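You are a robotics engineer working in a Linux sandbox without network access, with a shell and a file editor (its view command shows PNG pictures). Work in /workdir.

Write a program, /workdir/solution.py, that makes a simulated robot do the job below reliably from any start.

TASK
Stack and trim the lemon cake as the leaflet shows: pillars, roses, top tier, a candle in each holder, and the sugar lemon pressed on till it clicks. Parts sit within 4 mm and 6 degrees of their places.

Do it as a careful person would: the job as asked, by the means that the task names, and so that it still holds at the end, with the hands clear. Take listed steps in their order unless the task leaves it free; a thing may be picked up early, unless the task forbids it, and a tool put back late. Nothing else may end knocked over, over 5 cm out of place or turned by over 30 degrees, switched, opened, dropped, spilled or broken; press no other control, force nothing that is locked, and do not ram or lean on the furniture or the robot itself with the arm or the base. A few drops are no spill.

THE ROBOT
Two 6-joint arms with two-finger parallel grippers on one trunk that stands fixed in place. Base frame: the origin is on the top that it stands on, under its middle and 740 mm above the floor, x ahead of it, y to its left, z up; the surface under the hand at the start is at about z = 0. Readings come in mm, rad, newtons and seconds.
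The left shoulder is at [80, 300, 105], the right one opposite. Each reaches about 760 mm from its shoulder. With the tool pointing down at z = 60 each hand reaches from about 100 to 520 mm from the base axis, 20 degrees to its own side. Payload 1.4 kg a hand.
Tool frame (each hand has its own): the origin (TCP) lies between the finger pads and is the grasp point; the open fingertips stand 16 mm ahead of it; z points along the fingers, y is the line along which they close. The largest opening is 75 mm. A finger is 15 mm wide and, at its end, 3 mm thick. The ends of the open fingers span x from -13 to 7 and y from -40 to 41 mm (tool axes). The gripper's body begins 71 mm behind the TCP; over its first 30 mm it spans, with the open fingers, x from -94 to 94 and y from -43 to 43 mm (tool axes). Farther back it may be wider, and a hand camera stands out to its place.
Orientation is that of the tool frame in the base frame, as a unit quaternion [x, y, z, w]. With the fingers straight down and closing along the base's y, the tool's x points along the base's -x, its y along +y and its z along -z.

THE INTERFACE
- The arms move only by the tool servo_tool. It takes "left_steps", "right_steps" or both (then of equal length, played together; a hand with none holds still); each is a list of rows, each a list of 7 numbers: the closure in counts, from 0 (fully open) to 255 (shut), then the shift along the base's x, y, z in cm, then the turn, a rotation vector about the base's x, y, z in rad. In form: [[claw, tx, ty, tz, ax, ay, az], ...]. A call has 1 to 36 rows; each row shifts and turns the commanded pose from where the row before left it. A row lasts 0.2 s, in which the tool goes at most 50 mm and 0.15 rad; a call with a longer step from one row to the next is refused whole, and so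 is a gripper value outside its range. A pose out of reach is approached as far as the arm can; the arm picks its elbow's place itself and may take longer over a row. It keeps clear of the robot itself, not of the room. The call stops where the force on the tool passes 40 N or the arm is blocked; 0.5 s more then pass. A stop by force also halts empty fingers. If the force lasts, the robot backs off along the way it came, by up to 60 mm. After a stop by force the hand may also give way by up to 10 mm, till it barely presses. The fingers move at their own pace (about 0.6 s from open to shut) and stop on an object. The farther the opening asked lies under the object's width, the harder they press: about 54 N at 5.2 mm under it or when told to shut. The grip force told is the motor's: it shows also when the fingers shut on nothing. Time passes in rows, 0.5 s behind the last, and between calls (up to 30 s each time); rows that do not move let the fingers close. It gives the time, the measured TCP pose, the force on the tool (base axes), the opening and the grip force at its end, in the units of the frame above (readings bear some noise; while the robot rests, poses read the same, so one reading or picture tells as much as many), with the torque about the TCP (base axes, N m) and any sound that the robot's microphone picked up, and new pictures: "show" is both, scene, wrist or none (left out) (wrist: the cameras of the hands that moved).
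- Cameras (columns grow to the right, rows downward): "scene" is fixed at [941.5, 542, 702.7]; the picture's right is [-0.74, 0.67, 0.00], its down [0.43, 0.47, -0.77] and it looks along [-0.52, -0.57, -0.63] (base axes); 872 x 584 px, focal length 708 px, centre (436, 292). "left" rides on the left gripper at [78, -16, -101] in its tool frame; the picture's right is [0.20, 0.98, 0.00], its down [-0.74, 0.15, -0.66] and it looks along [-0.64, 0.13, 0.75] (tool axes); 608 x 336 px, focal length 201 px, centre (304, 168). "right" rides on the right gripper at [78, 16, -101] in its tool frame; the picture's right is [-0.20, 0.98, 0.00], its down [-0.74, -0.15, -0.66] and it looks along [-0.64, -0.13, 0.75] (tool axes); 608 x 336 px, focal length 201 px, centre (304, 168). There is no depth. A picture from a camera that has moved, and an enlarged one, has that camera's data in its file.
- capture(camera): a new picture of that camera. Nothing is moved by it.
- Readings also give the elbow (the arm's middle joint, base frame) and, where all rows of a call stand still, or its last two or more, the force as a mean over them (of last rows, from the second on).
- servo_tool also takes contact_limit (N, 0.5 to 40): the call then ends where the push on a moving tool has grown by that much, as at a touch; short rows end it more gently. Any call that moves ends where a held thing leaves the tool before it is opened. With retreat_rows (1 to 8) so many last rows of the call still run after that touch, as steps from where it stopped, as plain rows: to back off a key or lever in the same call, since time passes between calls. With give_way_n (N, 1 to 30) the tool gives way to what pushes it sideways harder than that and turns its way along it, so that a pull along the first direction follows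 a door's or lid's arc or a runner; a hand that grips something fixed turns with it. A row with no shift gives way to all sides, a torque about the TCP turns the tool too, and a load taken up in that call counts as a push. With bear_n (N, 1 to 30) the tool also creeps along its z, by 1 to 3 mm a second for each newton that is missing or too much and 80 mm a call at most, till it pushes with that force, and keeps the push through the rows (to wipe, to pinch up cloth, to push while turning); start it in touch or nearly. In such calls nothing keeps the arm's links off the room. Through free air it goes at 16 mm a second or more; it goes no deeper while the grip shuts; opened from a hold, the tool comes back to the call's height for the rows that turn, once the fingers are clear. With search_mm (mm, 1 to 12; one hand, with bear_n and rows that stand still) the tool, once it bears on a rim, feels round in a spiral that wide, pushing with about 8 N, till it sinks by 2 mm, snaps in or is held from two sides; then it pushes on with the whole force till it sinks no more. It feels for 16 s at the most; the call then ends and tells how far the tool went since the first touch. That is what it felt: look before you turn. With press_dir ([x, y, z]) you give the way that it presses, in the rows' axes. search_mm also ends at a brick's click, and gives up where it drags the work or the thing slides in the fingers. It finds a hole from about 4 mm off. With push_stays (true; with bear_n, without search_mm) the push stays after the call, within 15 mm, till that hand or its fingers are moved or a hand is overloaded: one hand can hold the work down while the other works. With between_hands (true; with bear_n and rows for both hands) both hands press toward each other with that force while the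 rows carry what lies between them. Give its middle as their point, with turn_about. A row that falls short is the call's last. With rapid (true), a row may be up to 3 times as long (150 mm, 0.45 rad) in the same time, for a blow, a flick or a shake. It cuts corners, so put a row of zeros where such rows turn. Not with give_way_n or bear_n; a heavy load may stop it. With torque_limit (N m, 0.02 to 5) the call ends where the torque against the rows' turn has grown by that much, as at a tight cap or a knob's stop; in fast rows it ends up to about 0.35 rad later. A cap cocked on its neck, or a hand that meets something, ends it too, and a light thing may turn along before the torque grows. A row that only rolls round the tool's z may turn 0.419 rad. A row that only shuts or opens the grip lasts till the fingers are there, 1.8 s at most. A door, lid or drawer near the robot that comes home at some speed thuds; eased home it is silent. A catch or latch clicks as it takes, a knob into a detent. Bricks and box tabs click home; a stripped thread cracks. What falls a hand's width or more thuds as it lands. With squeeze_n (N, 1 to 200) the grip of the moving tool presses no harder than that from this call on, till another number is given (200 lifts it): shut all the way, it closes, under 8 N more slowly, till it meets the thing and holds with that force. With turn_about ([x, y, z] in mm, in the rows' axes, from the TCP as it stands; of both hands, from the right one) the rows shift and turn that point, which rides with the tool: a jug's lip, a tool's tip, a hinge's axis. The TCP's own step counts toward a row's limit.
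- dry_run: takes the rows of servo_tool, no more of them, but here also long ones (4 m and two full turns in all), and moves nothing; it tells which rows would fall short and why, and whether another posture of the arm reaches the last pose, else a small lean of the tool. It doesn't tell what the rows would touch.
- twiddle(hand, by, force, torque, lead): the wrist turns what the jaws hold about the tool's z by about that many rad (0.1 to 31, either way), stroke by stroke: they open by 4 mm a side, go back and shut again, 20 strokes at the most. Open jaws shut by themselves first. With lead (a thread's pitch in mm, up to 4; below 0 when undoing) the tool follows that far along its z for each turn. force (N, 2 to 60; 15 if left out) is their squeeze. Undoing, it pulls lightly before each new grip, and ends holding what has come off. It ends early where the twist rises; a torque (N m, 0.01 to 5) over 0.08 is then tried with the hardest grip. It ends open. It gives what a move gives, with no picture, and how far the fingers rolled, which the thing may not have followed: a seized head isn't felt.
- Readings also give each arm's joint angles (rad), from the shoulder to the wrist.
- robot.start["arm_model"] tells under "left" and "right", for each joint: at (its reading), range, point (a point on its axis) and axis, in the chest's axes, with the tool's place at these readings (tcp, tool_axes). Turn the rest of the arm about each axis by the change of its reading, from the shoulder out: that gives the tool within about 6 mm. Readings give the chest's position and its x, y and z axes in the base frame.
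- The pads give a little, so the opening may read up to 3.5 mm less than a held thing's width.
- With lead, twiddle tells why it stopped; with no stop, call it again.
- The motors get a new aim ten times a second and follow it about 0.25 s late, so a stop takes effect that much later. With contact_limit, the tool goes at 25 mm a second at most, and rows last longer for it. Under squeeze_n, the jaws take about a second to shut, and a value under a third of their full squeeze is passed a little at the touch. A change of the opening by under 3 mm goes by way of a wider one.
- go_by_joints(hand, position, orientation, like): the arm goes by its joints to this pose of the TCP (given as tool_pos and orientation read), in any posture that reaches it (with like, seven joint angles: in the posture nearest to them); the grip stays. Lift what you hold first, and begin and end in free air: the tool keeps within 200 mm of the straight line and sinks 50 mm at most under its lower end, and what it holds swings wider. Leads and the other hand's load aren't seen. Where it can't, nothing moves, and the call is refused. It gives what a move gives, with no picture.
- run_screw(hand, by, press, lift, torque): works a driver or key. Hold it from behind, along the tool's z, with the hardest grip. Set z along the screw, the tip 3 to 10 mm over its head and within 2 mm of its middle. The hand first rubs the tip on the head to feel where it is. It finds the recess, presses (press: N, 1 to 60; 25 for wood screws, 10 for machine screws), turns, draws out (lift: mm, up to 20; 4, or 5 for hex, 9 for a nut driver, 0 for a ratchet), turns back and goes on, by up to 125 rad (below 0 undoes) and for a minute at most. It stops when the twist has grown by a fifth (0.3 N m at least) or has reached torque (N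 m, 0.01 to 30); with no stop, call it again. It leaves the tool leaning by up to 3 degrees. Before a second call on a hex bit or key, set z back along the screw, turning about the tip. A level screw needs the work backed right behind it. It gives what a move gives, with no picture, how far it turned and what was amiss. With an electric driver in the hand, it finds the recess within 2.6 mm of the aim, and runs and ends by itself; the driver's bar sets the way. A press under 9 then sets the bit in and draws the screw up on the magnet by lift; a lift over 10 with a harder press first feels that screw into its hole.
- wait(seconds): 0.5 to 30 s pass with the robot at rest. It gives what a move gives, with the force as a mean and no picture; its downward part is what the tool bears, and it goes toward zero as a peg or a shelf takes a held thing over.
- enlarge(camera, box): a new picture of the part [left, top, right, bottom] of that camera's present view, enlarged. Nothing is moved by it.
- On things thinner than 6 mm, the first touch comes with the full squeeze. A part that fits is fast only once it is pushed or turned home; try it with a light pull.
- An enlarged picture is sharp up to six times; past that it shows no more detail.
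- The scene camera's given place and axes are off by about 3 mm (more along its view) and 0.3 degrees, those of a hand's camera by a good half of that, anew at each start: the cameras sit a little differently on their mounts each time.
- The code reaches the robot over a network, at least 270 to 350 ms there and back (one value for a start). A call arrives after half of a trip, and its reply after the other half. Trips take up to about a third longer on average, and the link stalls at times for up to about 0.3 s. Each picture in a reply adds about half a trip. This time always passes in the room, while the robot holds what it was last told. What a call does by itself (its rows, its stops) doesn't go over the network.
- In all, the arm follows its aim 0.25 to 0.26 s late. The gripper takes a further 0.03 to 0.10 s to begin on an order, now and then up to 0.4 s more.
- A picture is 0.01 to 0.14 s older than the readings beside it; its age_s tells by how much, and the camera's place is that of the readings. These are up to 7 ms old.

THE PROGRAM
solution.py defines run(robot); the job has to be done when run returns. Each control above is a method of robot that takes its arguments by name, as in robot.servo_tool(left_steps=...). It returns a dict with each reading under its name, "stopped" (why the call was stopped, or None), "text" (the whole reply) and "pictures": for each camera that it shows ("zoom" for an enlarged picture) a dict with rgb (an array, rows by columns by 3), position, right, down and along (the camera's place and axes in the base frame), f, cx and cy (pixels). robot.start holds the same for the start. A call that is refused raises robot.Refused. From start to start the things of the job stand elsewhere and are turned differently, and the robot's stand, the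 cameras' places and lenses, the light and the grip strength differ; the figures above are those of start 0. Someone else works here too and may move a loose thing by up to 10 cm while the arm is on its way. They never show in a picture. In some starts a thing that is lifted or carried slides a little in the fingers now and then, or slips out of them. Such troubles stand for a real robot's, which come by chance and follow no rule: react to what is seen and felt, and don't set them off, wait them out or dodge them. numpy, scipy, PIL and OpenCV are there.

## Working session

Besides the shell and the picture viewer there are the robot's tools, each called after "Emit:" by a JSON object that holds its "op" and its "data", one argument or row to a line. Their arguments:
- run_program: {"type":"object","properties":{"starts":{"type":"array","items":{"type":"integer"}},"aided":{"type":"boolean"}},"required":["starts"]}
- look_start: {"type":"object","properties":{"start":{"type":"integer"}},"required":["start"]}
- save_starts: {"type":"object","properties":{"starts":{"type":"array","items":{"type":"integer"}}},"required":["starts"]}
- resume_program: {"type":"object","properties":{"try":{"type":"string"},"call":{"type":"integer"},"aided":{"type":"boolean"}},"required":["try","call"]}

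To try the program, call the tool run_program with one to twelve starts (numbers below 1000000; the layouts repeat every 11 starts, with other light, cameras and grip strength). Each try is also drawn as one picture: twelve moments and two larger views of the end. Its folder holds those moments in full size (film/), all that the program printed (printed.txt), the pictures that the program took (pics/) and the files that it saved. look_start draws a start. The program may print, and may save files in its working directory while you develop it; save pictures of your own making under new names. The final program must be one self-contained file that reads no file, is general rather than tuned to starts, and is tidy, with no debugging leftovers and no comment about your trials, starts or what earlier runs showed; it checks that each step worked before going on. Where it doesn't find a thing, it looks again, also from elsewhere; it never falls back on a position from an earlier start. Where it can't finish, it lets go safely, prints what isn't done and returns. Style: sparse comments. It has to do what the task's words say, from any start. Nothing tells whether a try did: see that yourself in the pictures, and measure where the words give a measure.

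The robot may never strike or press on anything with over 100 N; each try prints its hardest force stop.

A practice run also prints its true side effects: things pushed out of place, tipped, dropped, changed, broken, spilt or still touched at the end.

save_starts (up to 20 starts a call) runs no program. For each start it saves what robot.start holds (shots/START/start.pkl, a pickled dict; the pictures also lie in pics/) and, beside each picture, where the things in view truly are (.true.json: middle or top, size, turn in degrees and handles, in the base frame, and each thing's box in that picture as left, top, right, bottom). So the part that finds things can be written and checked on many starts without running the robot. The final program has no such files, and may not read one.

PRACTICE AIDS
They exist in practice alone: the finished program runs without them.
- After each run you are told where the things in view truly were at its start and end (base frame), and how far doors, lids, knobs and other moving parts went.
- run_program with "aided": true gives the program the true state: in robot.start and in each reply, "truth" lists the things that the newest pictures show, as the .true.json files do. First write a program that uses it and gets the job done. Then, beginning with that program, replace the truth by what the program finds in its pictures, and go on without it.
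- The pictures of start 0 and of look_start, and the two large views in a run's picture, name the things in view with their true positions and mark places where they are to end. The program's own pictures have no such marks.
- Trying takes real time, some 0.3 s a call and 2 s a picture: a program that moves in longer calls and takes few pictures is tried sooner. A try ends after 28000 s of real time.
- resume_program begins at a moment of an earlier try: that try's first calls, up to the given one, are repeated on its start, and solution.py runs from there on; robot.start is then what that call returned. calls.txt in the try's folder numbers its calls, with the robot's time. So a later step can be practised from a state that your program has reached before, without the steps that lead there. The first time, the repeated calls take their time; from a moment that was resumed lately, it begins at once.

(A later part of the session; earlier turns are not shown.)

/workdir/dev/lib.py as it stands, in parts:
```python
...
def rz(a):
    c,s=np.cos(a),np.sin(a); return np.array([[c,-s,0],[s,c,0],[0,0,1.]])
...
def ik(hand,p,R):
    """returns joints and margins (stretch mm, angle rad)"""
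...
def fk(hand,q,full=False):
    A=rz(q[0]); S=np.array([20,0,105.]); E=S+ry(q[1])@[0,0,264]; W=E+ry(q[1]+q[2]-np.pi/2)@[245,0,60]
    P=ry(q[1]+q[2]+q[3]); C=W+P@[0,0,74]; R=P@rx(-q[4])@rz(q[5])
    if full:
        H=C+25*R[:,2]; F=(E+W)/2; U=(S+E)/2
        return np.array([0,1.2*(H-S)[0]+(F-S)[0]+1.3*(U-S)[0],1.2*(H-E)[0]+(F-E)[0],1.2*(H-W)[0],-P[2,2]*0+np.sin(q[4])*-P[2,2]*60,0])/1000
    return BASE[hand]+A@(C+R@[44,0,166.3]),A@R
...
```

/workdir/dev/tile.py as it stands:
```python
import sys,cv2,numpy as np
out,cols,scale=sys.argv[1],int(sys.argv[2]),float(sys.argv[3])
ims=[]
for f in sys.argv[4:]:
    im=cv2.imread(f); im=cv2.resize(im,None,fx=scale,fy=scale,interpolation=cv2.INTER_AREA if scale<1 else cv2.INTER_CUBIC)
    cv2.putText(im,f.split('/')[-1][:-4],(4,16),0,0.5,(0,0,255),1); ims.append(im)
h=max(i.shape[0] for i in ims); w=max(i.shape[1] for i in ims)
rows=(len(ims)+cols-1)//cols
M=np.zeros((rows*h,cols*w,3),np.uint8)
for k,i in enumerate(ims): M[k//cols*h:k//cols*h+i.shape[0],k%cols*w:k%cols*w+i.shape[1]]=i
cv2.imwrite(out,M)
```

```bash
cd /workdir; cat dev/plan0.py; cat dev/leaf.py
```

```text
import sys,json; sys.path.insert(0,'dev')
from lib import *
LEAF={0:(267,-34,.5),1:(289,-30,-7.2),2:(248,20,1),3:(260,-13,4),4:(266,10,3.5),5:(280,0,6),6:(272,-32,-4),7:(285,25,2),8:(290,0,8),9:(270,17,3.6),10:(256,-17,0)}
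def tools(yaw,pit):
    y,p=np.radians(yaw),np.radians(pit); cy,sy,cp,sp=np.cos(y),np.sin(y),np.cos(p),np.sin(p)
    return np.stack([np.stack([-cp*cy,-cp*sy,-sp],-1),np.stack([-sy,cy,0*y],-1),np.stack([sp*cy,sp*sy,-cp],-1)],-1)
def ikv(hand,p,R):
    C=p-166.3*R[...,2]-44*R[...,0]-BASE[hand]
    az=np.arctan2(C[:,1],C[:,0]); e=np.c_[np.cos(az),np.sin(az),0*az]; n=np.c_[-e[:,1],e[:,0],0*az]
    z=R[...,2]; side=np.arcsin((z*n).sum(1)); th=np.arctan2((z*e).sum(1),-z[:,2])
    r=np.hypot(C[:,0],C[:,1])-74*np.sin(th)-20; h=C[:,2]+74*np.cos(th)-105
    d=np.hypot(r,h); L1,L2=264.,252.24; dd=np.minimum(d,L1+L2-1e-6)
    q2=np.arctan2(r,h)-np.arccos(np.clip((L1*L1+dd*dd-L2*L2)/(2*L1*dd),-1,1))
    q3=np.pi-np.arccos(np.clip((L1*L1+L2*L2-dd*dd)/(2*L1*L2),-1,1))+0.2402
    q4=np.pi-th-q2-q3
    x0=-np.cos(th)[:,None]*e-np.sin(th)[:,None]*[0,0,1]
    roll=np.arctan2((np.cross(x0,R[...,0])*z).sum(1),(x0*R[...,0]).sum(1))
    m=np.min([3.054-q3,1.536-abs(q4),1.536-abs(side),2.059-abs(roll)],0)
    S=BASE[hand]+20*e+[0,0,105]; E=S+264*(np.sin(q2)[:,None]*e+np.cos(q2)[:,None]*[0,0,1]); W=S+r[:,None]*e+h[:,None]*[0,0,1]
    return L1+L2-d,m,S,E,W,C+BASE[hand]
def cloud(hand,w):
    P=[]
    for z in np.r_[np.arange(16,-30,-4.),np.arange(-30,-67,-6.)]:
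        x0=np.interp(z,[-66,-60,-40,16],[-92,-92,-56,-6]); t=np.interp(z,[-56,-10,16],[23,7.5,3])
        for x in np.linspace(x0,7,int((7-x0)/(5 if z>-30 else 9))+2):
            for y in ([0,t] if -6<x-0 and x<7 or True else [0]):
                P+= [(x,w/2+y,z),(x,-w/2-y,z)]
        if t>8: P+=[(7,w/2+t/2,z),(7,-w/2-t/2,z)]
    P+=[(x,y,z) for x in(-94,-45,8) for y in np.linspace(-43,43,13) for z in(-68,-85)]
    s=-1 if hand=='left' else 1
    al=np.array([-.64,-.13*s,.75]); ri=np.array([-.2*s,.98,0]); dn=np.cross(al,ri); c=np.array([78,16*s,-101])-13*al
    P+=[c+12*(i*al+j*ri+k*dn) for i in(-1,0,1) for j in(-1,0,1) for k in(-1,0,1)]
    P+=[np.array([-15,0,-110])*(1-t)+(c+[0,0,4])*t for t in np.linspace(0,1,16)]
    return np.array(P,float)
def leafd(P,L):
    a=np.radians(L[2]); e=np.array([-np.sin(a),np.cos(a),0]); n=np.array([-np.cos(a)*.503,-np.sin(a)*.503,.864]); d=P-[L[0],L[1],0]
    u,v,w=d@e,d@n,d@np.cross(e,n)
    return np.sqrt(np.maximum(abs(u)-210,0)**2+np.maximum(abs(v-148.5)-148.5,0)**2+w*w)
def clear(P,obs):
    D=P[...,2].min(-1)
    for o in obs:
        if len(o)==5:
            x,y,r,z0,z1=o; a=np.hypot(P[...,0]-x,P[...,1]-y)-r
        else:
            x,y,yaw,hx,hy,z0,z1=o; c,s=np.cos(yaw),np.sin(yaw); dx,dy=P[...,0]-x,P[...,1]-y
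            a=np.maximum(abs(c*dx+s*dy)-hx,abs(-s*dx+c*dy)-hy)
        b=np.maximum(P[...,2]-z1,z0-P[...,2])
        D=np.minimum(D,(np.hypot(np.maximum(a,0),np.maximum(b,0))+np.minimum(np.maximum(a,b),0)).min(-1))
    return D
PIT=np.arange(15,76,5.)
def table(hand,G,dz,w,lift,obs,L):
    """score per (pitch,yaw): min of margins"""
    a0=np.degrees(np.arctan2(*(np.array(G)-BASE[hand])[1::-1])); YAW=a0+np.arange(-100,101,5.)
    Y,T=np.meshgrid(YAW,PIT); R=tools(Y.ravel(),T.ravel()); p=np.array(G)-dz*R[...,2]
    reach=np.full(len(p),1e3); leaf=reach.copy()
    for h in (0,lift):
        st,m,S,E,W,C=ikv(hand,p+[0,0,h],R); reach=np.minimum(reach,np.minimum(st,m*100))
        t=np.linspace(0,1,16)[:,None,None]
        leaf=np.minimum(leaf,np.min([leafd(S+(E-S)*t,L).min(0)-25,leafd(E+(W-E)*t,L).min(0)-35,leafd(C,L)-45,leafd(W,L)-45],0))
    ok=reach>0; cl=np.full(len(p),-99.); P=(p[ok,None]+cloud(hand,w)@R[ok].transpose(0,2,1))
    tip=cloud(hand,w)[:,2]>0
    if ok.any():
        cl[ok]=np.minimum(clear(P,[o for o in obs if o[-2]>0]),clear(P[:,~tip],[o for o in obs if o[-2]<=0])); leaf[ok]=np.minimum(leaf[ok],leafd(P,L).min(1))
    sc=np.minimum(np.minimum(cl,reach-5),leaf).reshape(Y.shape)
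    return sc,Y-a0,np.stack([cl,reach,leaf],-1).reshape(*Y.shape,3)
def layout(s):
    T=json.load(open(f'shots/{s}/pics/000_scene.true.json'))['things']; g=lambda n:[np.array(t['centre'][:2]) for t in T if t['name']==n]
    d=dict(cake=g('bottom cake tier')[0],yaw=np.radians(T[0]['yaw']),pil=g('cake pillar'),rose=g('sugar rose'),top=g('top cake tier')[0])
    h,c=g('candle holder'),g('cake candle'); ly=np.radians(T[5]['yaw']); ry=np.radians(T[1]['yaw']); e=55*np.array([np.cos(ly),np.sin(ly)])
    d['hol']=[h[0]+i*e for i in range(4)]; d['can']=[c[0]+i*e for i in range(4)]; d['ly']=ly; d['ry']=ry
    d['lb']=(*(np.mean(d['rose']+d['rose']+d['hol']*1+d['hol'][:0]+d['can'],0)*0+(np.mean(d['rose'][:3],0)+np.mean(d['can'],0))/2),ly,120,104,0,25)
    Rr=rz(ry-np.radians(92))[:2,:2]; d['lem']=d['top']+Rr@[56,132]; d['rb']=(*(d['top']+Rr@[1,62]),ry,130,105,0,37)
    return d
def ring(c,r,a): return [c+r*np.array([np.cos(x),np.sin(x)]) for x in a]
def best(A,B):
    s=np.minimum(A[0].max(1),B[0].max(1)) if A else B[0].max(1); i=np.minimum(s,10).argmax(); j=B[0][i].argmax()
    return f'{s[i]:4.0f}@{PIT[i]:.0f}/{B[1][i,j]:+.0f}'.ljust(13)
if __name__=='__main__':
  for s in range(11):
    d=layout(s); L=LEAF[s]; c=d['cake']; base=[(*c,90,0,66),d['lb'],d['rb']]
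    PH=ring(c,40,d['yaw']+np.pi/4+np.pi/2*np.arange(4)); RH=ring(c,70,d['yaw']+np.pi/3*np.arange(6)); CH=ring(c,34,d['yaw']+np.pi/2*np.arange(4))
    print('layout',s,c)
    far=lambda H,h:sorted(H,key=lambda p:-np.linalg.norm(p-BASE[h][:2]))
    o=[];t=''
    for p in far(PH,'right'): t+=best(None,table('right',[*p,110],4,27,38,base+o,L)); o.append((*p,10.5,66,121))
    print('  pillars R',t)
    for h in('left','right'):
        print('  roses '+h[0],''.join(best(None,table(h,[*p,77],6,30,24,base+o,L)) for p in far(RH,'left')))
    ro=[(*p,12,66,84) for p in RH]
    print('  top R',best(None,table('right',[*c,186],6,22,15,base+o+ro+[(*c,58,121,166)],L)))
    top=[(*c,58,0,166),(*c,7,166,192),(*c,4.5,166,203)]; lem=[(*c,15,203,219),(*c,11,194,230)]
    for h in('left','right'):
      for nm,x in(('nolem',[]),('lemon',lem)):
        print('  holder '+h[0],nm,''.join(best(None,table(h,[*p,177],8,23,24,base+top+x,L)) for p in far(CH,'left')))
    t='';o=[]
    for p in far(CH,'left'): t+=best(None,table('left',[*p,218],6,14,16,base+top+o,L)); o.append((*p,4,170,239))
    print('  candle l',t,' lemon last R',best(None,table('right',[*c,213],4,35,16,base+top[:1]+o,L)))
    can=[(*p,4,25,77) for p in d['can']]; hol=[(*p,8.5,25,38) for p in d['hol']]
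    mx=lambda A:PIT[A[0].max(1)>=4].max() if (A[0].max(1)>=4).any() else 0
    print('  max pick pitch rose',[int(mx(table('left',[*p,36],6,32,24,base+can+hol,L))) for p in d['rose']],'holder',[int(mx(table('left',[*p,36],8,25,24,base+can,L))) for p in d['hol']],'candle',[int(mx(table('left',[*p,56],6,18,24,base,L))) for p in d['can']])
import sys,json; sys.path.insert(0,'dev')
from lib import *
from scipy.optimize import minimize
def sheet(x,y,a,U,V):
    e=np.array([-np.sin(a),np.cos(a),0]); n=np.array([-np.cos(a)*.503,-np.sin(a)*.503,.864])
    return np.array([x,y,0])+U[...,None]*e+V[...,None]*n
def samp(c,P,im):
    uv=(proj(c,P)-.5).astype(np.float32); return cv2.remap(im,uv[...,0],uv[...,1],cv2.INTER_LINEAR)
c=json.load(open('runs/003_start1/pics/001_zoom.json')); c={k:np.array(v) if isinstance(v,list) else v for k,v in c.items()}
im=cv2.imread('runs/003_start1/pics/001_zoom.png')
x0=(289.2,-29.9,np.radians(-7.1))
U,V=np.meshgrid(np.arange(-230,230.),np.arange(320,-20.,-1))
T=samp(c,sheet(*x0,U,V),im); cv2.imwrite('v/a.png',T)
U,V=np.meshgrid(np.arange(-204,205.,4),np.arange(290,4.,-4))
T=samp(c,sheet(*x0,U,V),cv2.GaussianBlur(im,(0,0),3)).astype(float)
def feat(I):
    I=I.astype(float); y=np.clip(((I[...,2]+I[...,1])/2-I[...,0])/(I.max(-1)+20)-.2,0,1); return (y-y.mean()).ravel()
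tf=feat(T); tf/=np.linalg.norm(tf)
out={}
for s in range(20):
    S=pickle.load(open(f'shots/{s}/start.pkl','rb')); c=S['pictures']['scene']; im=cv2.GaussianBlur(c['rgb'][...,::-1],(0,0),1.2)
    cake=json.load(open(f'shots/{s}/pics/000_scene.true.json'))['things'][0]['centre']
    def sc(x):
        f=feat(samp(c,sheet(x[0],x[1],np.radians(x[2]),U,V),im)); return -f@tf/(np.linalg.norm(f)+1e-6)
    b=min(((sc((x,y,a)),(x,y,a)) for x in range(200,360,12) for y in range(-140,140,12) for a in range(-24,25,6)))
    r=minimize(sc,b[1],method='Nelder-Mead',options=dict(initial_simplex=np.array(b[1])+np.r_[np.zeros((1,3)),np.eye(3)*4]))
    print(s,s%11,r.x,round(r.fun,2),cake[:2])
```

```bash
cd /workdir; P=runs/006_start2/pics; python dev/tile.py v/a.png 3 1 $P/{049,056,062,069,078,089,096,101,106,117,128,133}_zoom.png
```

```text
(no output)
```

View /workdir/v/a.png

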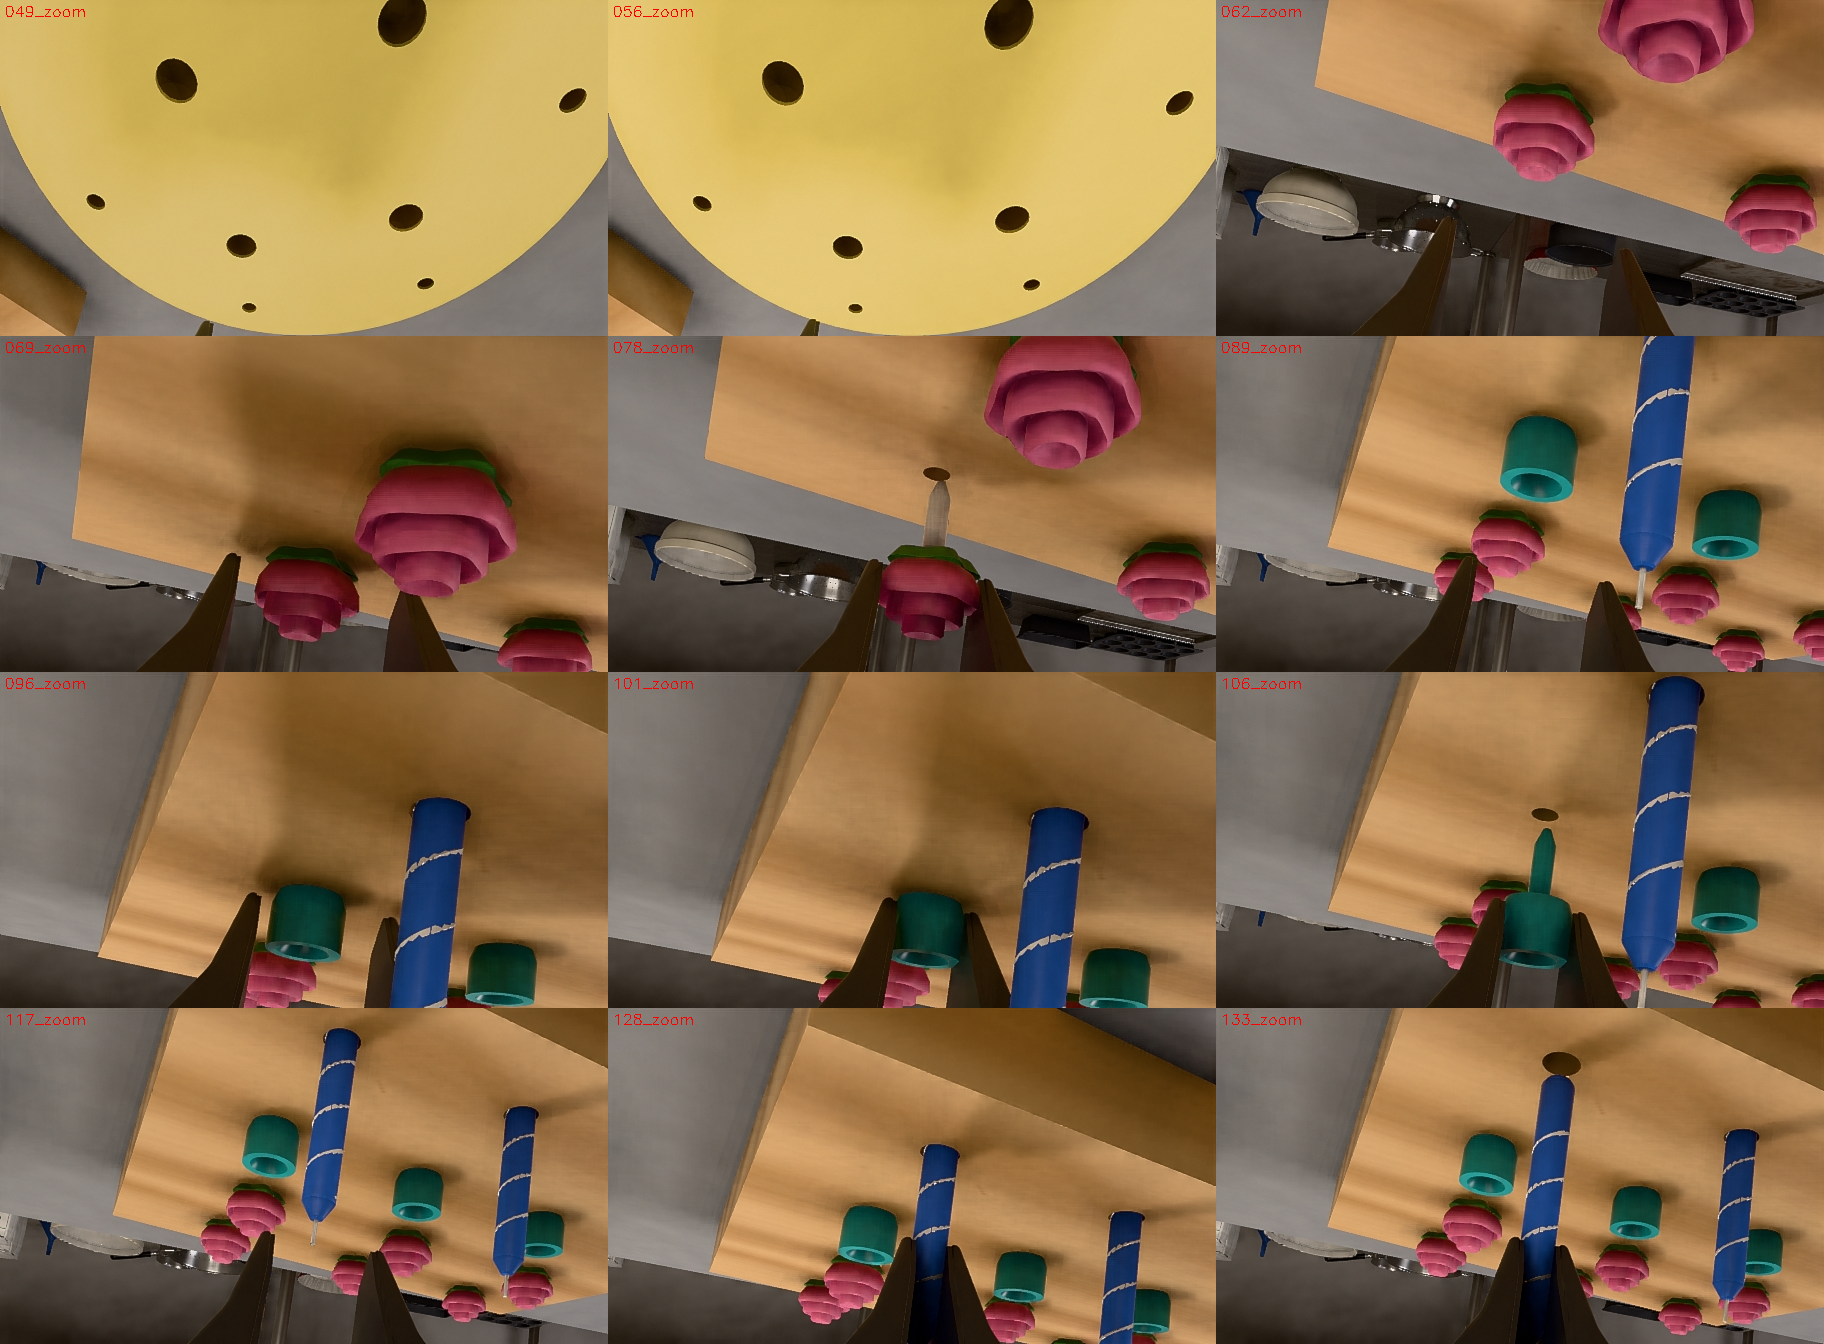

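```bash
cd /workdir; python dev/tile.py v/a.png 3 0.75 shots/{0,1,2,3,4,5,6,7,8}/pics/000_scene.png
```

```text
(no output)
```

View /workdir/v/a.png

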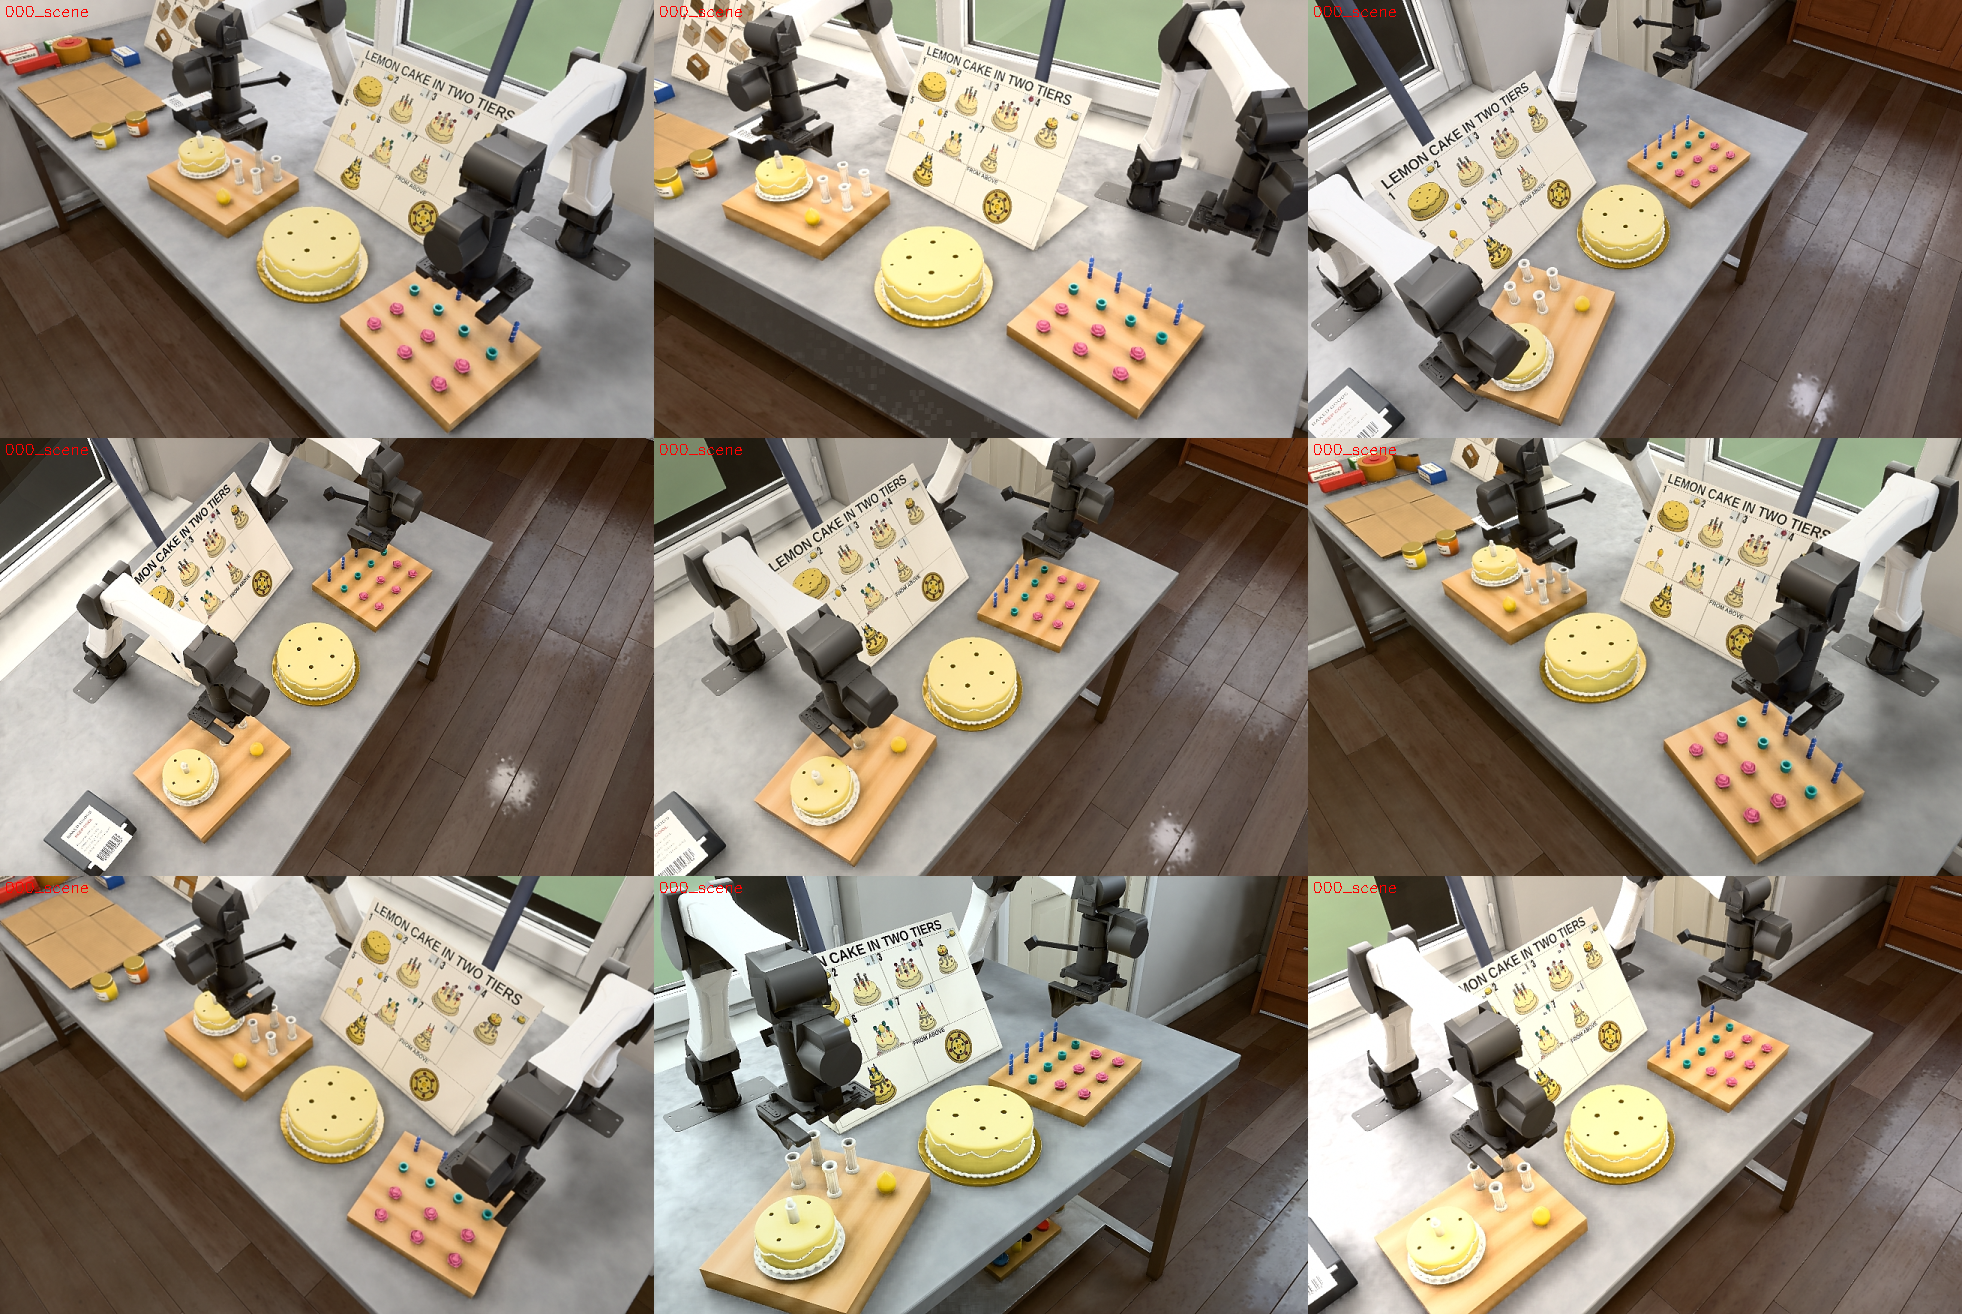

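```bash
cd /workdir; cat > dev/t.py <<'E'
import sys,json; sys.path.insert(0,'dev')
from lib import *
for s in range(20):
    T=json.load(open(f'shots/{s}/pics/000_scene.true.json'))['things']; S=pickle.load(open(f'shots/{s}/start.pkl','rb'))
    g=lambda n:[t for t in T if t['name']==n]
    P=g('cake pillar'); c=np.mean([p['centre'] for p in P],0); R=rz(-np.radians(P[0]['yaw']))
    ro=g('sugar rose'); c2=np.mean([p['centre'] for p in ro],0); R2=rz(-np.radians(ro[0]['yaw']))
    if s<11 or s==12: print(s,len(T),P[0]['yaw'],c[:2],[(R@(np.array(t['centre'])-c))[:2].round().tolist() for t in P[:1]+g('top cake tier')],g('top cake tier')[0]['yaw'],'|',ro[0]['yaw'],c2[:2],[(R2@(np.array(t['centre'])-c2))[:2].round().tolist() for t in ro[:1]+g('candle holder')[:1]+g('cake candle')[:1]],S['chest position'],S['arm_model']['left']['joints'][0]['point'] if 'joints' in S['arm_model']['left'] else '')
print(S['arm_model']['left']); print([k for k in S]); print({k:v for k,v in S['pictures']['left'].items() if k!='rgb'})
E
python dev/t.py
```

```text
0 16 97.0 [ 411.25 -251.25] [[-28.0, -30.0], [-133.0, -40.0]] 97.0 | 85.0 [490.17 257.17] [[-70.0, -25.0], [-82.0, 77.0], [-83.0, 127.0]] [0.2, -0.0, 105.1] 
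1 16 92.0 [ 417.  -205.5] [[-28.0, -30.0], [-133.0, -39.0]] 92.0 | 81.0 [500.67 367.  ] [[-70.0, -25.0], [-81.0, 79.0], [-81.0, 129.0]] [-0.1, 0.2, 105.0] 
2 16 105.0 [ 364. -112.] [[-28.0, -30.0], [-133.0, -40.0]] 105.0 | 80.0 [454.33 414.  ] [[-70.0, -25.0], [-83.0, 77.0], [-83.0, 128.0]] [-0.1, -0.0, 105.0] 
3 16 82.0 [ 398.25 -288.75] [[-27.0, -30.0], [-133.0, -40.0]] 82.0 | 82.0 [504.67 254.83] [[-70.0, -25.0], [-82.0, 78.0], [-83.0, 128.0]] [-0.0, 0.1, 105.1] 
4 16 101.0 [ 392.5 -273. ] [[-27.0, -30.0], [-133.0, -39.0]] 101.0 | 101.0 [501.5 260.5] [[-70.0, -25.0], [-82.0, 79.0], [-81.0, 128.0]] [-0.2, 0.0, 105.1] 
5 16 92.0 [ 430. -314.] [[-27.0, -30.0], [-132.0, -40.0]] 92.0 | 77.0 [508.  284.5] [[-70.0, -25.0], [-83.0, 77.0], [-83.0, 128.0]] [-0.2, -0.2, 105.0] 
6 16 93.0 [ 401. -250.] [[-28.0, -30.0], [-133.0, -39.0]] 93.0 | 100.0 [508.33 251.33] [[-70.0, -26.0], [-83.0, 77.0], [-83.0, 128.0]] [-0.2, -0.0, 105.1] 
7 16 117.0 [ 417.25 -293.5 ] [[-27.0, -31.0], [-132.0, -40.0]] 117.0 | 99.0 [513. 234.] [[-70.0, -25.0], [-83.0, 78.0], [-82.0, 128.0]] [0.2, 0.1, 105.0] 
8 16 88.0 [ 419.  -307.5] [[-27.0, -30.0], [-132.0, -41.0]] 88.0 | 94.0 [512.  239.5] [[-70.0, -24.0], [-81.0, 79.0], [-81.0, 129.0]] [-0.1, 0.0, 105.1] 
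9 16 94.0 [ 420.5 -298.5] [[-28.0, -30.0], [-133.0, -39.0]] 94.0 | 77.0 [508. 294.] [[-70.0, -25.0], [-83.0, 77.0], [-83.0, 128.0]] [-0.1, -0.1, 104.9] 
10 16 98.0 [ 387.   -158.25] [[-28.0, -29.0], [-132.0, -39.0]] 98.0 | 86.0 [514.   337.17] [[-70.0, -25.0], [-82.0, 78.0], [-81.0, 129.0]] [-0.1, 0.2, 105.0] 
12 16 92.0 [ 417.  -205.5] [[-28.0, -30.0], [-133.0, -39.0]] 92.0 | 81.0 [500.67 367.  ] [[-70.0, -25.0], [-81.0, 79.0], [-81.0, 129.0]] [-0.1, -0.1, 104.8] 
{'at': [0.00716, 0.43947, 0.0, 1.31895, 1.4008, 1.56678, 0.00785], 'range': [[-2.58309, 3.01942], [-1.53589, 2.05949], [0.0, 0.0], [0.03491, 3.05433], [-1.53589, 1.53589], [0.03491, 3.10669], [-2.05949, 2.05949]], 'point': [[60.0, 300.0, -40.9], [80.0, 299.8, 0.0], [80.0, 299.8, 0.0], [192.3, 299.0, 238.9], [444.2, 297.2, 252.2], [482.4, 297.0, 177.5], [442.3, 297.1, 142.9]], 'axis': [[0.0, 0.0, -1.0], [0.0072, 1.0, 0.0], [0.0, 0.0, 0.0], [0.0072, 1.0, 0.0], [0.0072, 1.0, 0.0], [0.9998, -0.0072, -0.0175], [0.0175, 0.0038, 0.9998]], 'slides': [False, False, False, False, False, False, False], 'tcp': [396.0, 296.6, 12.7], 'tool_axes': [[-0.9998, -0.0007, 0.0175], [-0.0007, 1.0, -0.0038], [-0.0175, -0.0038, -0.9998]]}
['stopped', 'text', 'time', 'left_tool_pos', 'left_orientation', 'left_ft_force', 'left_moment', 'left_grip_width', 'left_finger_force', 'left_joint angles', 'left_elbow', 'right_tool_pos', 'right_orientation', 'right_ft_force', 'right_moment', 'right_grip_width', 'right_finger_force', 'right_joint angles', 'right_elbow', 'chest position', 'chest axes', 'pictures', 'arm_model']
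{'position': array([319.1, 280.6, 219.5]), 'right': array([-0.21,  0.98, -0.  ]), 'down': array([0.75, 0.16, 0.64]), 'along': array([ 0.63,  0.13, -0.77]), 'f': 200.6, 'cx': 304.0, 'cy': 168.0, 'age_s': 0.051}
```

```bash
cd /workdir; cat > dev/e5.py <<'E'
import time
def run(robot):
    t0=time.time(); log=[]; r=robot.start; H=('left','right')
    def pose(r,h): return np.array(r[h+'_tool_pos'],float),Ro.from_quat(r[h+'_orientation']).as_matrix()
    cmd={h:pose(r,h) for h in H}; qc={h:ik(h,*cmd[h])[0] for h in H}
    def go(Q,n,tag):
        rows={}
        for h in H:
            rows[h]=[]
            for k in range(1,n+1):
                p,R=fk(h,qc[h]+(Q[h]-qc[h])*k/n); a=Ro.from_matrix(R@cmd[h][1].T).as_rotvec()
                rows[h].append([0.,*map(float,(p-cmd[h][0])/10),*map(float,a)]); cmd[h]=(p,R)
            qc[h]=Q[h].copy()
        r=robot.servo_tool(left_steps=rows['left'],right_steps=rows['right'])
        if r['stopped'] or 'reach' in r['text']: print(r['text'])
        log.append((tag,n,{h:(qc[h].copy(),ik(h,*pose(r,h))[0],r[h+'_joint angles'],r[h+'_ft_force']) for h in H}))
    go(qc,1,'start')
    for q0 in ([.1,.5,1.3,.7,0,0],[.1,1.0,.9,.4,.5,.6]):
        q0=np.array(q0); B={'left':q0,'right':q0*[-1,1,1,1,-1,-1]}
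        go(B,12,'long'); go(B,1,'still')
        for a in (.04,.045,.05,.05,.045,.04,.035,.03,.02,.01,0,-.02,-.04,-.045,-.04,-.035,-.03,-.02,0,.02):
            go({h:B[h]+a*np.array([1,-1,1,-1,1,1]) for h in H},1,'step')
    pickle.dump(log,open('log.pkl','wb')); print('real',t0%10000,time.time()%10000)
E
bash dev/mk.sh dev/e5.py; cat dev/mk.sh; tail -3 solution.py; python - <<'E'
import sys; sys.path.insert(0,'/workdir/dev')
from lib import *
for q in ([.1,.5,1.3,.7,0,0],[.1,1.0,.9,.4,.5,.6]): print(fk('left',np.array(q))[0])
E
```

```text
#!/bin/bash
cd /workdir; cat dev/lib.py "$@" > solution.py
        for a in (.04,.045,.05,.05,.045,.04,.035,.03,.02,.01,0,-.02,-.04,-.045,-.04,-.035,-.03,-.02,0,.02):
            go({h:B[h]+a*np.array([1,-1,1,-1,1,1]) for h in H},1,'step')
    pickle.dump(log,open('log.pkl','wb')); print('real',t0%10000,time.time()%10000)
[564.82 350.65 120.6 ]
[671.07 463.35  59.53]
```

```bash
cd /workdir; sed -i 's/\[.1,.5,1.3,.7,0,0\],\[.1,1.0,.9,.4,.5,.6\]/[.1,.25,1.35,.8,0,0],[.1,.75,.9,.4,.5,.6]/' dev/e5.py; bash dev/mk.sh dev/e5.py
```

```text
(no output)
```

Emit:
{"op": "run_program", "data": {
  "starts": [0,3,5]
}}

```text
start 0: the program ran to its end; ended at 52 s after 45 calls; force stops 0; side effects: none; picture: runs/008_start0/film.png
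truly, at the start (base frame, mm): bottom cake tier middle [467.0, -14.0, 33.0], turned 82.0 degrees; cake pillar middle [444.0, -275.0, 49.0], turned 97.0 degrees; cake pillar middle [438.0, -220.0, 49.0], turned 97.0 degrees; cake pillar middle [385.0, -282.0, 49.0], turned 97.0 degrees; cake pillar middle [378.0, -228.0, 49.0], turned 97.0 degrees; sugar rose middle [509.0, 185.0, 25.0], turned 85.0 degrees; sugar rose middle [515.0, 255.0, 25.0], turned 85.0 degrees; sugar rose middle [521.0, 325.0, 25.0], turned 85.0 degrees; sugar rose middle [460.0, 190.0, 25.0], turned 85.0 degrees; sugar rose middle [465.0, 259.0, 25.0], turned 85.0 degrees; sugar rose middle [471.0, 329.0, 25.0], turned 85.0 degrees; top cake tier middle [467.0, -378.0, 82.0], turned 97.0 degrees; candle holder middle [406.0, 182.0, 22.0], turned 85.0 degrees; cake candle middle [356.0, 186.0, 38.0], turned 85.0 degrees; candle holder middle [410.0, 236.0, 22.0], turned 85.0 degrees; cake candle middle [361.0, 241.0, 38.0], turned 85.0 degrees
truly, at the end (base frame, mm): bottom cake tier middle [467.0, -14.0, 33.0], turned 82.0 degrees; cake pillar middle [444.0, -275.0, 49.0], turned 97.0 degrees; cake pillar middle [438.0, -220.0, 49.0], turned 97.0 degrees; cake pillar middle [385.0, -282.0, 49.0], turned 97.0 degrees; cake pillar middle [378.0, -228.0, 49.0], turned 97.0 degrees; sugar rose middle [509.0, 185.0, 25.0], turned 85.0 degrees; sugar rose middle [515.0, 255.0, 25.0], turned 85.0 degrees; sugar rose middle [521.0, 325.0, 25.0], turned 85.0 degrees; sugar rose middle [460.0, 190.0, 25.0], turned 85.0 degrees; sugar rose middle [465.0, 259.0, 25.0], turned 85.0 degrees; sugar rose middle [471.0, 329.0, 25.0], turned 85.0 degrees; top cake tier middle [467.0, -378.0, 82.0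], turned 97.0 degrees; candle holder middle [406.0, 182.0, 22.0], turned 85.0 degrees; cake candle middle [356.0, 186.0, 38.0], turned 85.0 degrees; candle holder middle [410.0, 236.0, 22.0], turned 85.0 degrees; cake candle middle [361.0, 241.0, 38.0], turned 85.0 degrees
real 4693.4333572387695 4750.484214305878

start 3: the program ran to its end; ended at 53 s after 45 calls; force stops 0; side effects: none; picture: runs/008_start3/film.png
truly, at the start (base frame, mm): bottom cake tier middle [474.0, -37.0, 33.0], turned 63.0 degrees; cake pillar middle [424.0, -320.0, 49.0], turned 82.0 degrees; cake pillar middle [432.0, -266.0, 49.0], turned 82.0 degrees; cake pillar middle [365.0, -312.0, 49.0], turned 82.0 degrees; cake pillar middle [372.0, -257.0, 49.0], turned 82.0 degrees; sugar rose middle [520.0, 182.0, 25.0], turned 82.0 degrees; sugar rose middle [529.0, 251.0, 25.0], turned 82.0 degrees; sugar rose middle [539.0, 321.0, 25.0], turned 82.0 degrees; sugar rose middle [470.0, 189.0, 25.0], turned 82.0 degrees; sugar rose middle [480.0, 258.0, 25.0], turned 82.0 degrees; sugar rose middle [490.0, 328.0, 25.0], turned 82.0 degrees; top cake tier middle [419.0, -426.0, 82.0], turned 82.0 degrees; candle holder middle [416.0, 184.0, 22.0], turned 82.0 degrees; cake candle middle [366.0, 191.0, 38.0], turned 82.0 degrees; candle holder middle [424.0, 238.0, 22.0], turned 82.0 degrees; cake candle middle [374.0, 245.0, 38.0], turned 82.0 degrees
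truly, at the end (base frame, mm): bottom cake tier middle [474.0, -37.0, 33.0], turned 63.0 degrees; cake pillar middle [424.0, -320.0, 49.0], turned 82.0 degrees; cake pillar middle [432.0, -266.0, 49.0], turned 82.0 degrees; cake pillar middle [365.0, -312.0, 49.0], turned 82.0 degrees; sugar rose middle [520.0, 182.0, 25.0], turned 82.0 degrees; sugar rose middle [529.0, 251.0, 25.0], turned 82.0 degrees; sugar rose middle [539.0, 321.0, 25.0], turned 82.0 degrees; sugar rose middle [470.0, 189.0, 25.0], turned 82.0 degrees; sugar rose middle [480.0, 258.0, 25.0], turned 82.0 degrees; sugar rose middle [490.0, 328.0, 25.0], turned 82.0 degrees; top cake tier middle [419.0, -426.0, 82.0], turned 82.0 degrees; candle holder middle [416.0, 184.0, 22.0], turned 82.0 degrees; cake candle middle [366.0, 191.0, 38.0], turned 82.0 degrees; candle holder middle [424.0, 238.0, 22.0], turned 82.0 degrees; cake candle middle [374.0, 245.0, 38.0], turned 82.0 degrees; candle holder middle [431.0, 293.0, 22.0], turned 82.0 degrees
real 4693.428103923798 4752.789614677429

start 5: the program ran to its end; ended at 51 s after 45 calls; force stops 0; side effects: none; picture: runs/008_start5/film.png
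truly, at the start (base frame, mm): bottom cake tier middle [487.0, -89.0, 33.0], turned 75.0 degrees; cake pillar middle [461.0, -340.0, 49.0], turned 92.0 degrees; cake pillar middle [459.0, -285.0, 49.0], turned 92.0 degrees; cake pillar middle [401.0, -343.0, 49.0], turned 92.0 degrees; cake pillar middle [399.0, -288.0, 49.0], turned 92.0 degrees; sugar rose middle [517.0, 211.0, 25.0], turned 77.0 degrees; sugar rose middle [532.0, 279.0, 25.0], turned 77.0 degrees; sugar rose middle [548.0, 347.0, 25.0], turned 77.0 degrees; sugar rose middle [468.0, 222.0, 25.0], turned 77.0 degrees; sugar rose middle [484.0, 290.0, 25.0], turned 77.0 degrees; sugar rose middle [499.0, 358.0, 25.0], turned 77.0 degrees; top cake tier middle [475.0, -445.0, 82.0], turned 92.0 degrees; candle holder middle [414.0, 221.0, 22.0], turned 77.0 degrees; cake candle middle [365.0, 232.0, 38.0], turned 77.0 degrees; candle holder middle [426.0, 275.0, 22.0], turned 77.0 degrees; cake candle middle [377.0, 286.0, 38.0], turned 77.0 degrees
truly, at the end (base frame, mm): bottom cake tier middle [487.0, -89.0, 33.0], turned 75.0 degrees; cake pillar middle [461.0, -340.0, 49.0], turned 92.0 degrees; cake pillar middle [459.0, -285.0, 49.0], turned 92.0 degrees; cake pillar middle [401.0, -343.0, 49.0], turned 92.0 degrees; cake pillar middle [399.0, -288.0, 49.0], turned 92.0 degrees; sugar rose middle [517.0, 211.0, 25.0], turned 77.0 degrees; sugar rose middle [532.0, 279.0, 25.0], turned 77.0 degrees; sugar rose middle [548.0, 347.0, 25.0], turned 77.0 degrees; sugar rose middle [468.0, 222.0, 25.0], turned 77.0 degrees; sugar rose middle [484.0, 290.0, 25.0], turned 77.0 degrees; sugar rose middle [499.0, 358.0, 25.0], turned 77.0 degrees; top cake tier middle [475.0, -445.0, 82.0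], turned 92.0 degrees; candle holder middle [414.0, 221.0, 22.0], turned 77.0 degrees; cake candle middle [365.0, 232.0, 38.0], turned 77.0 degrees; candle holder middle [426.0, 275.0, 22.0], turned 77.0 degrees; cake candle middle [377.0, 286.0, 38.0], turned 77.0 degrees
real 4693.418174266815 4750.57097196579
```

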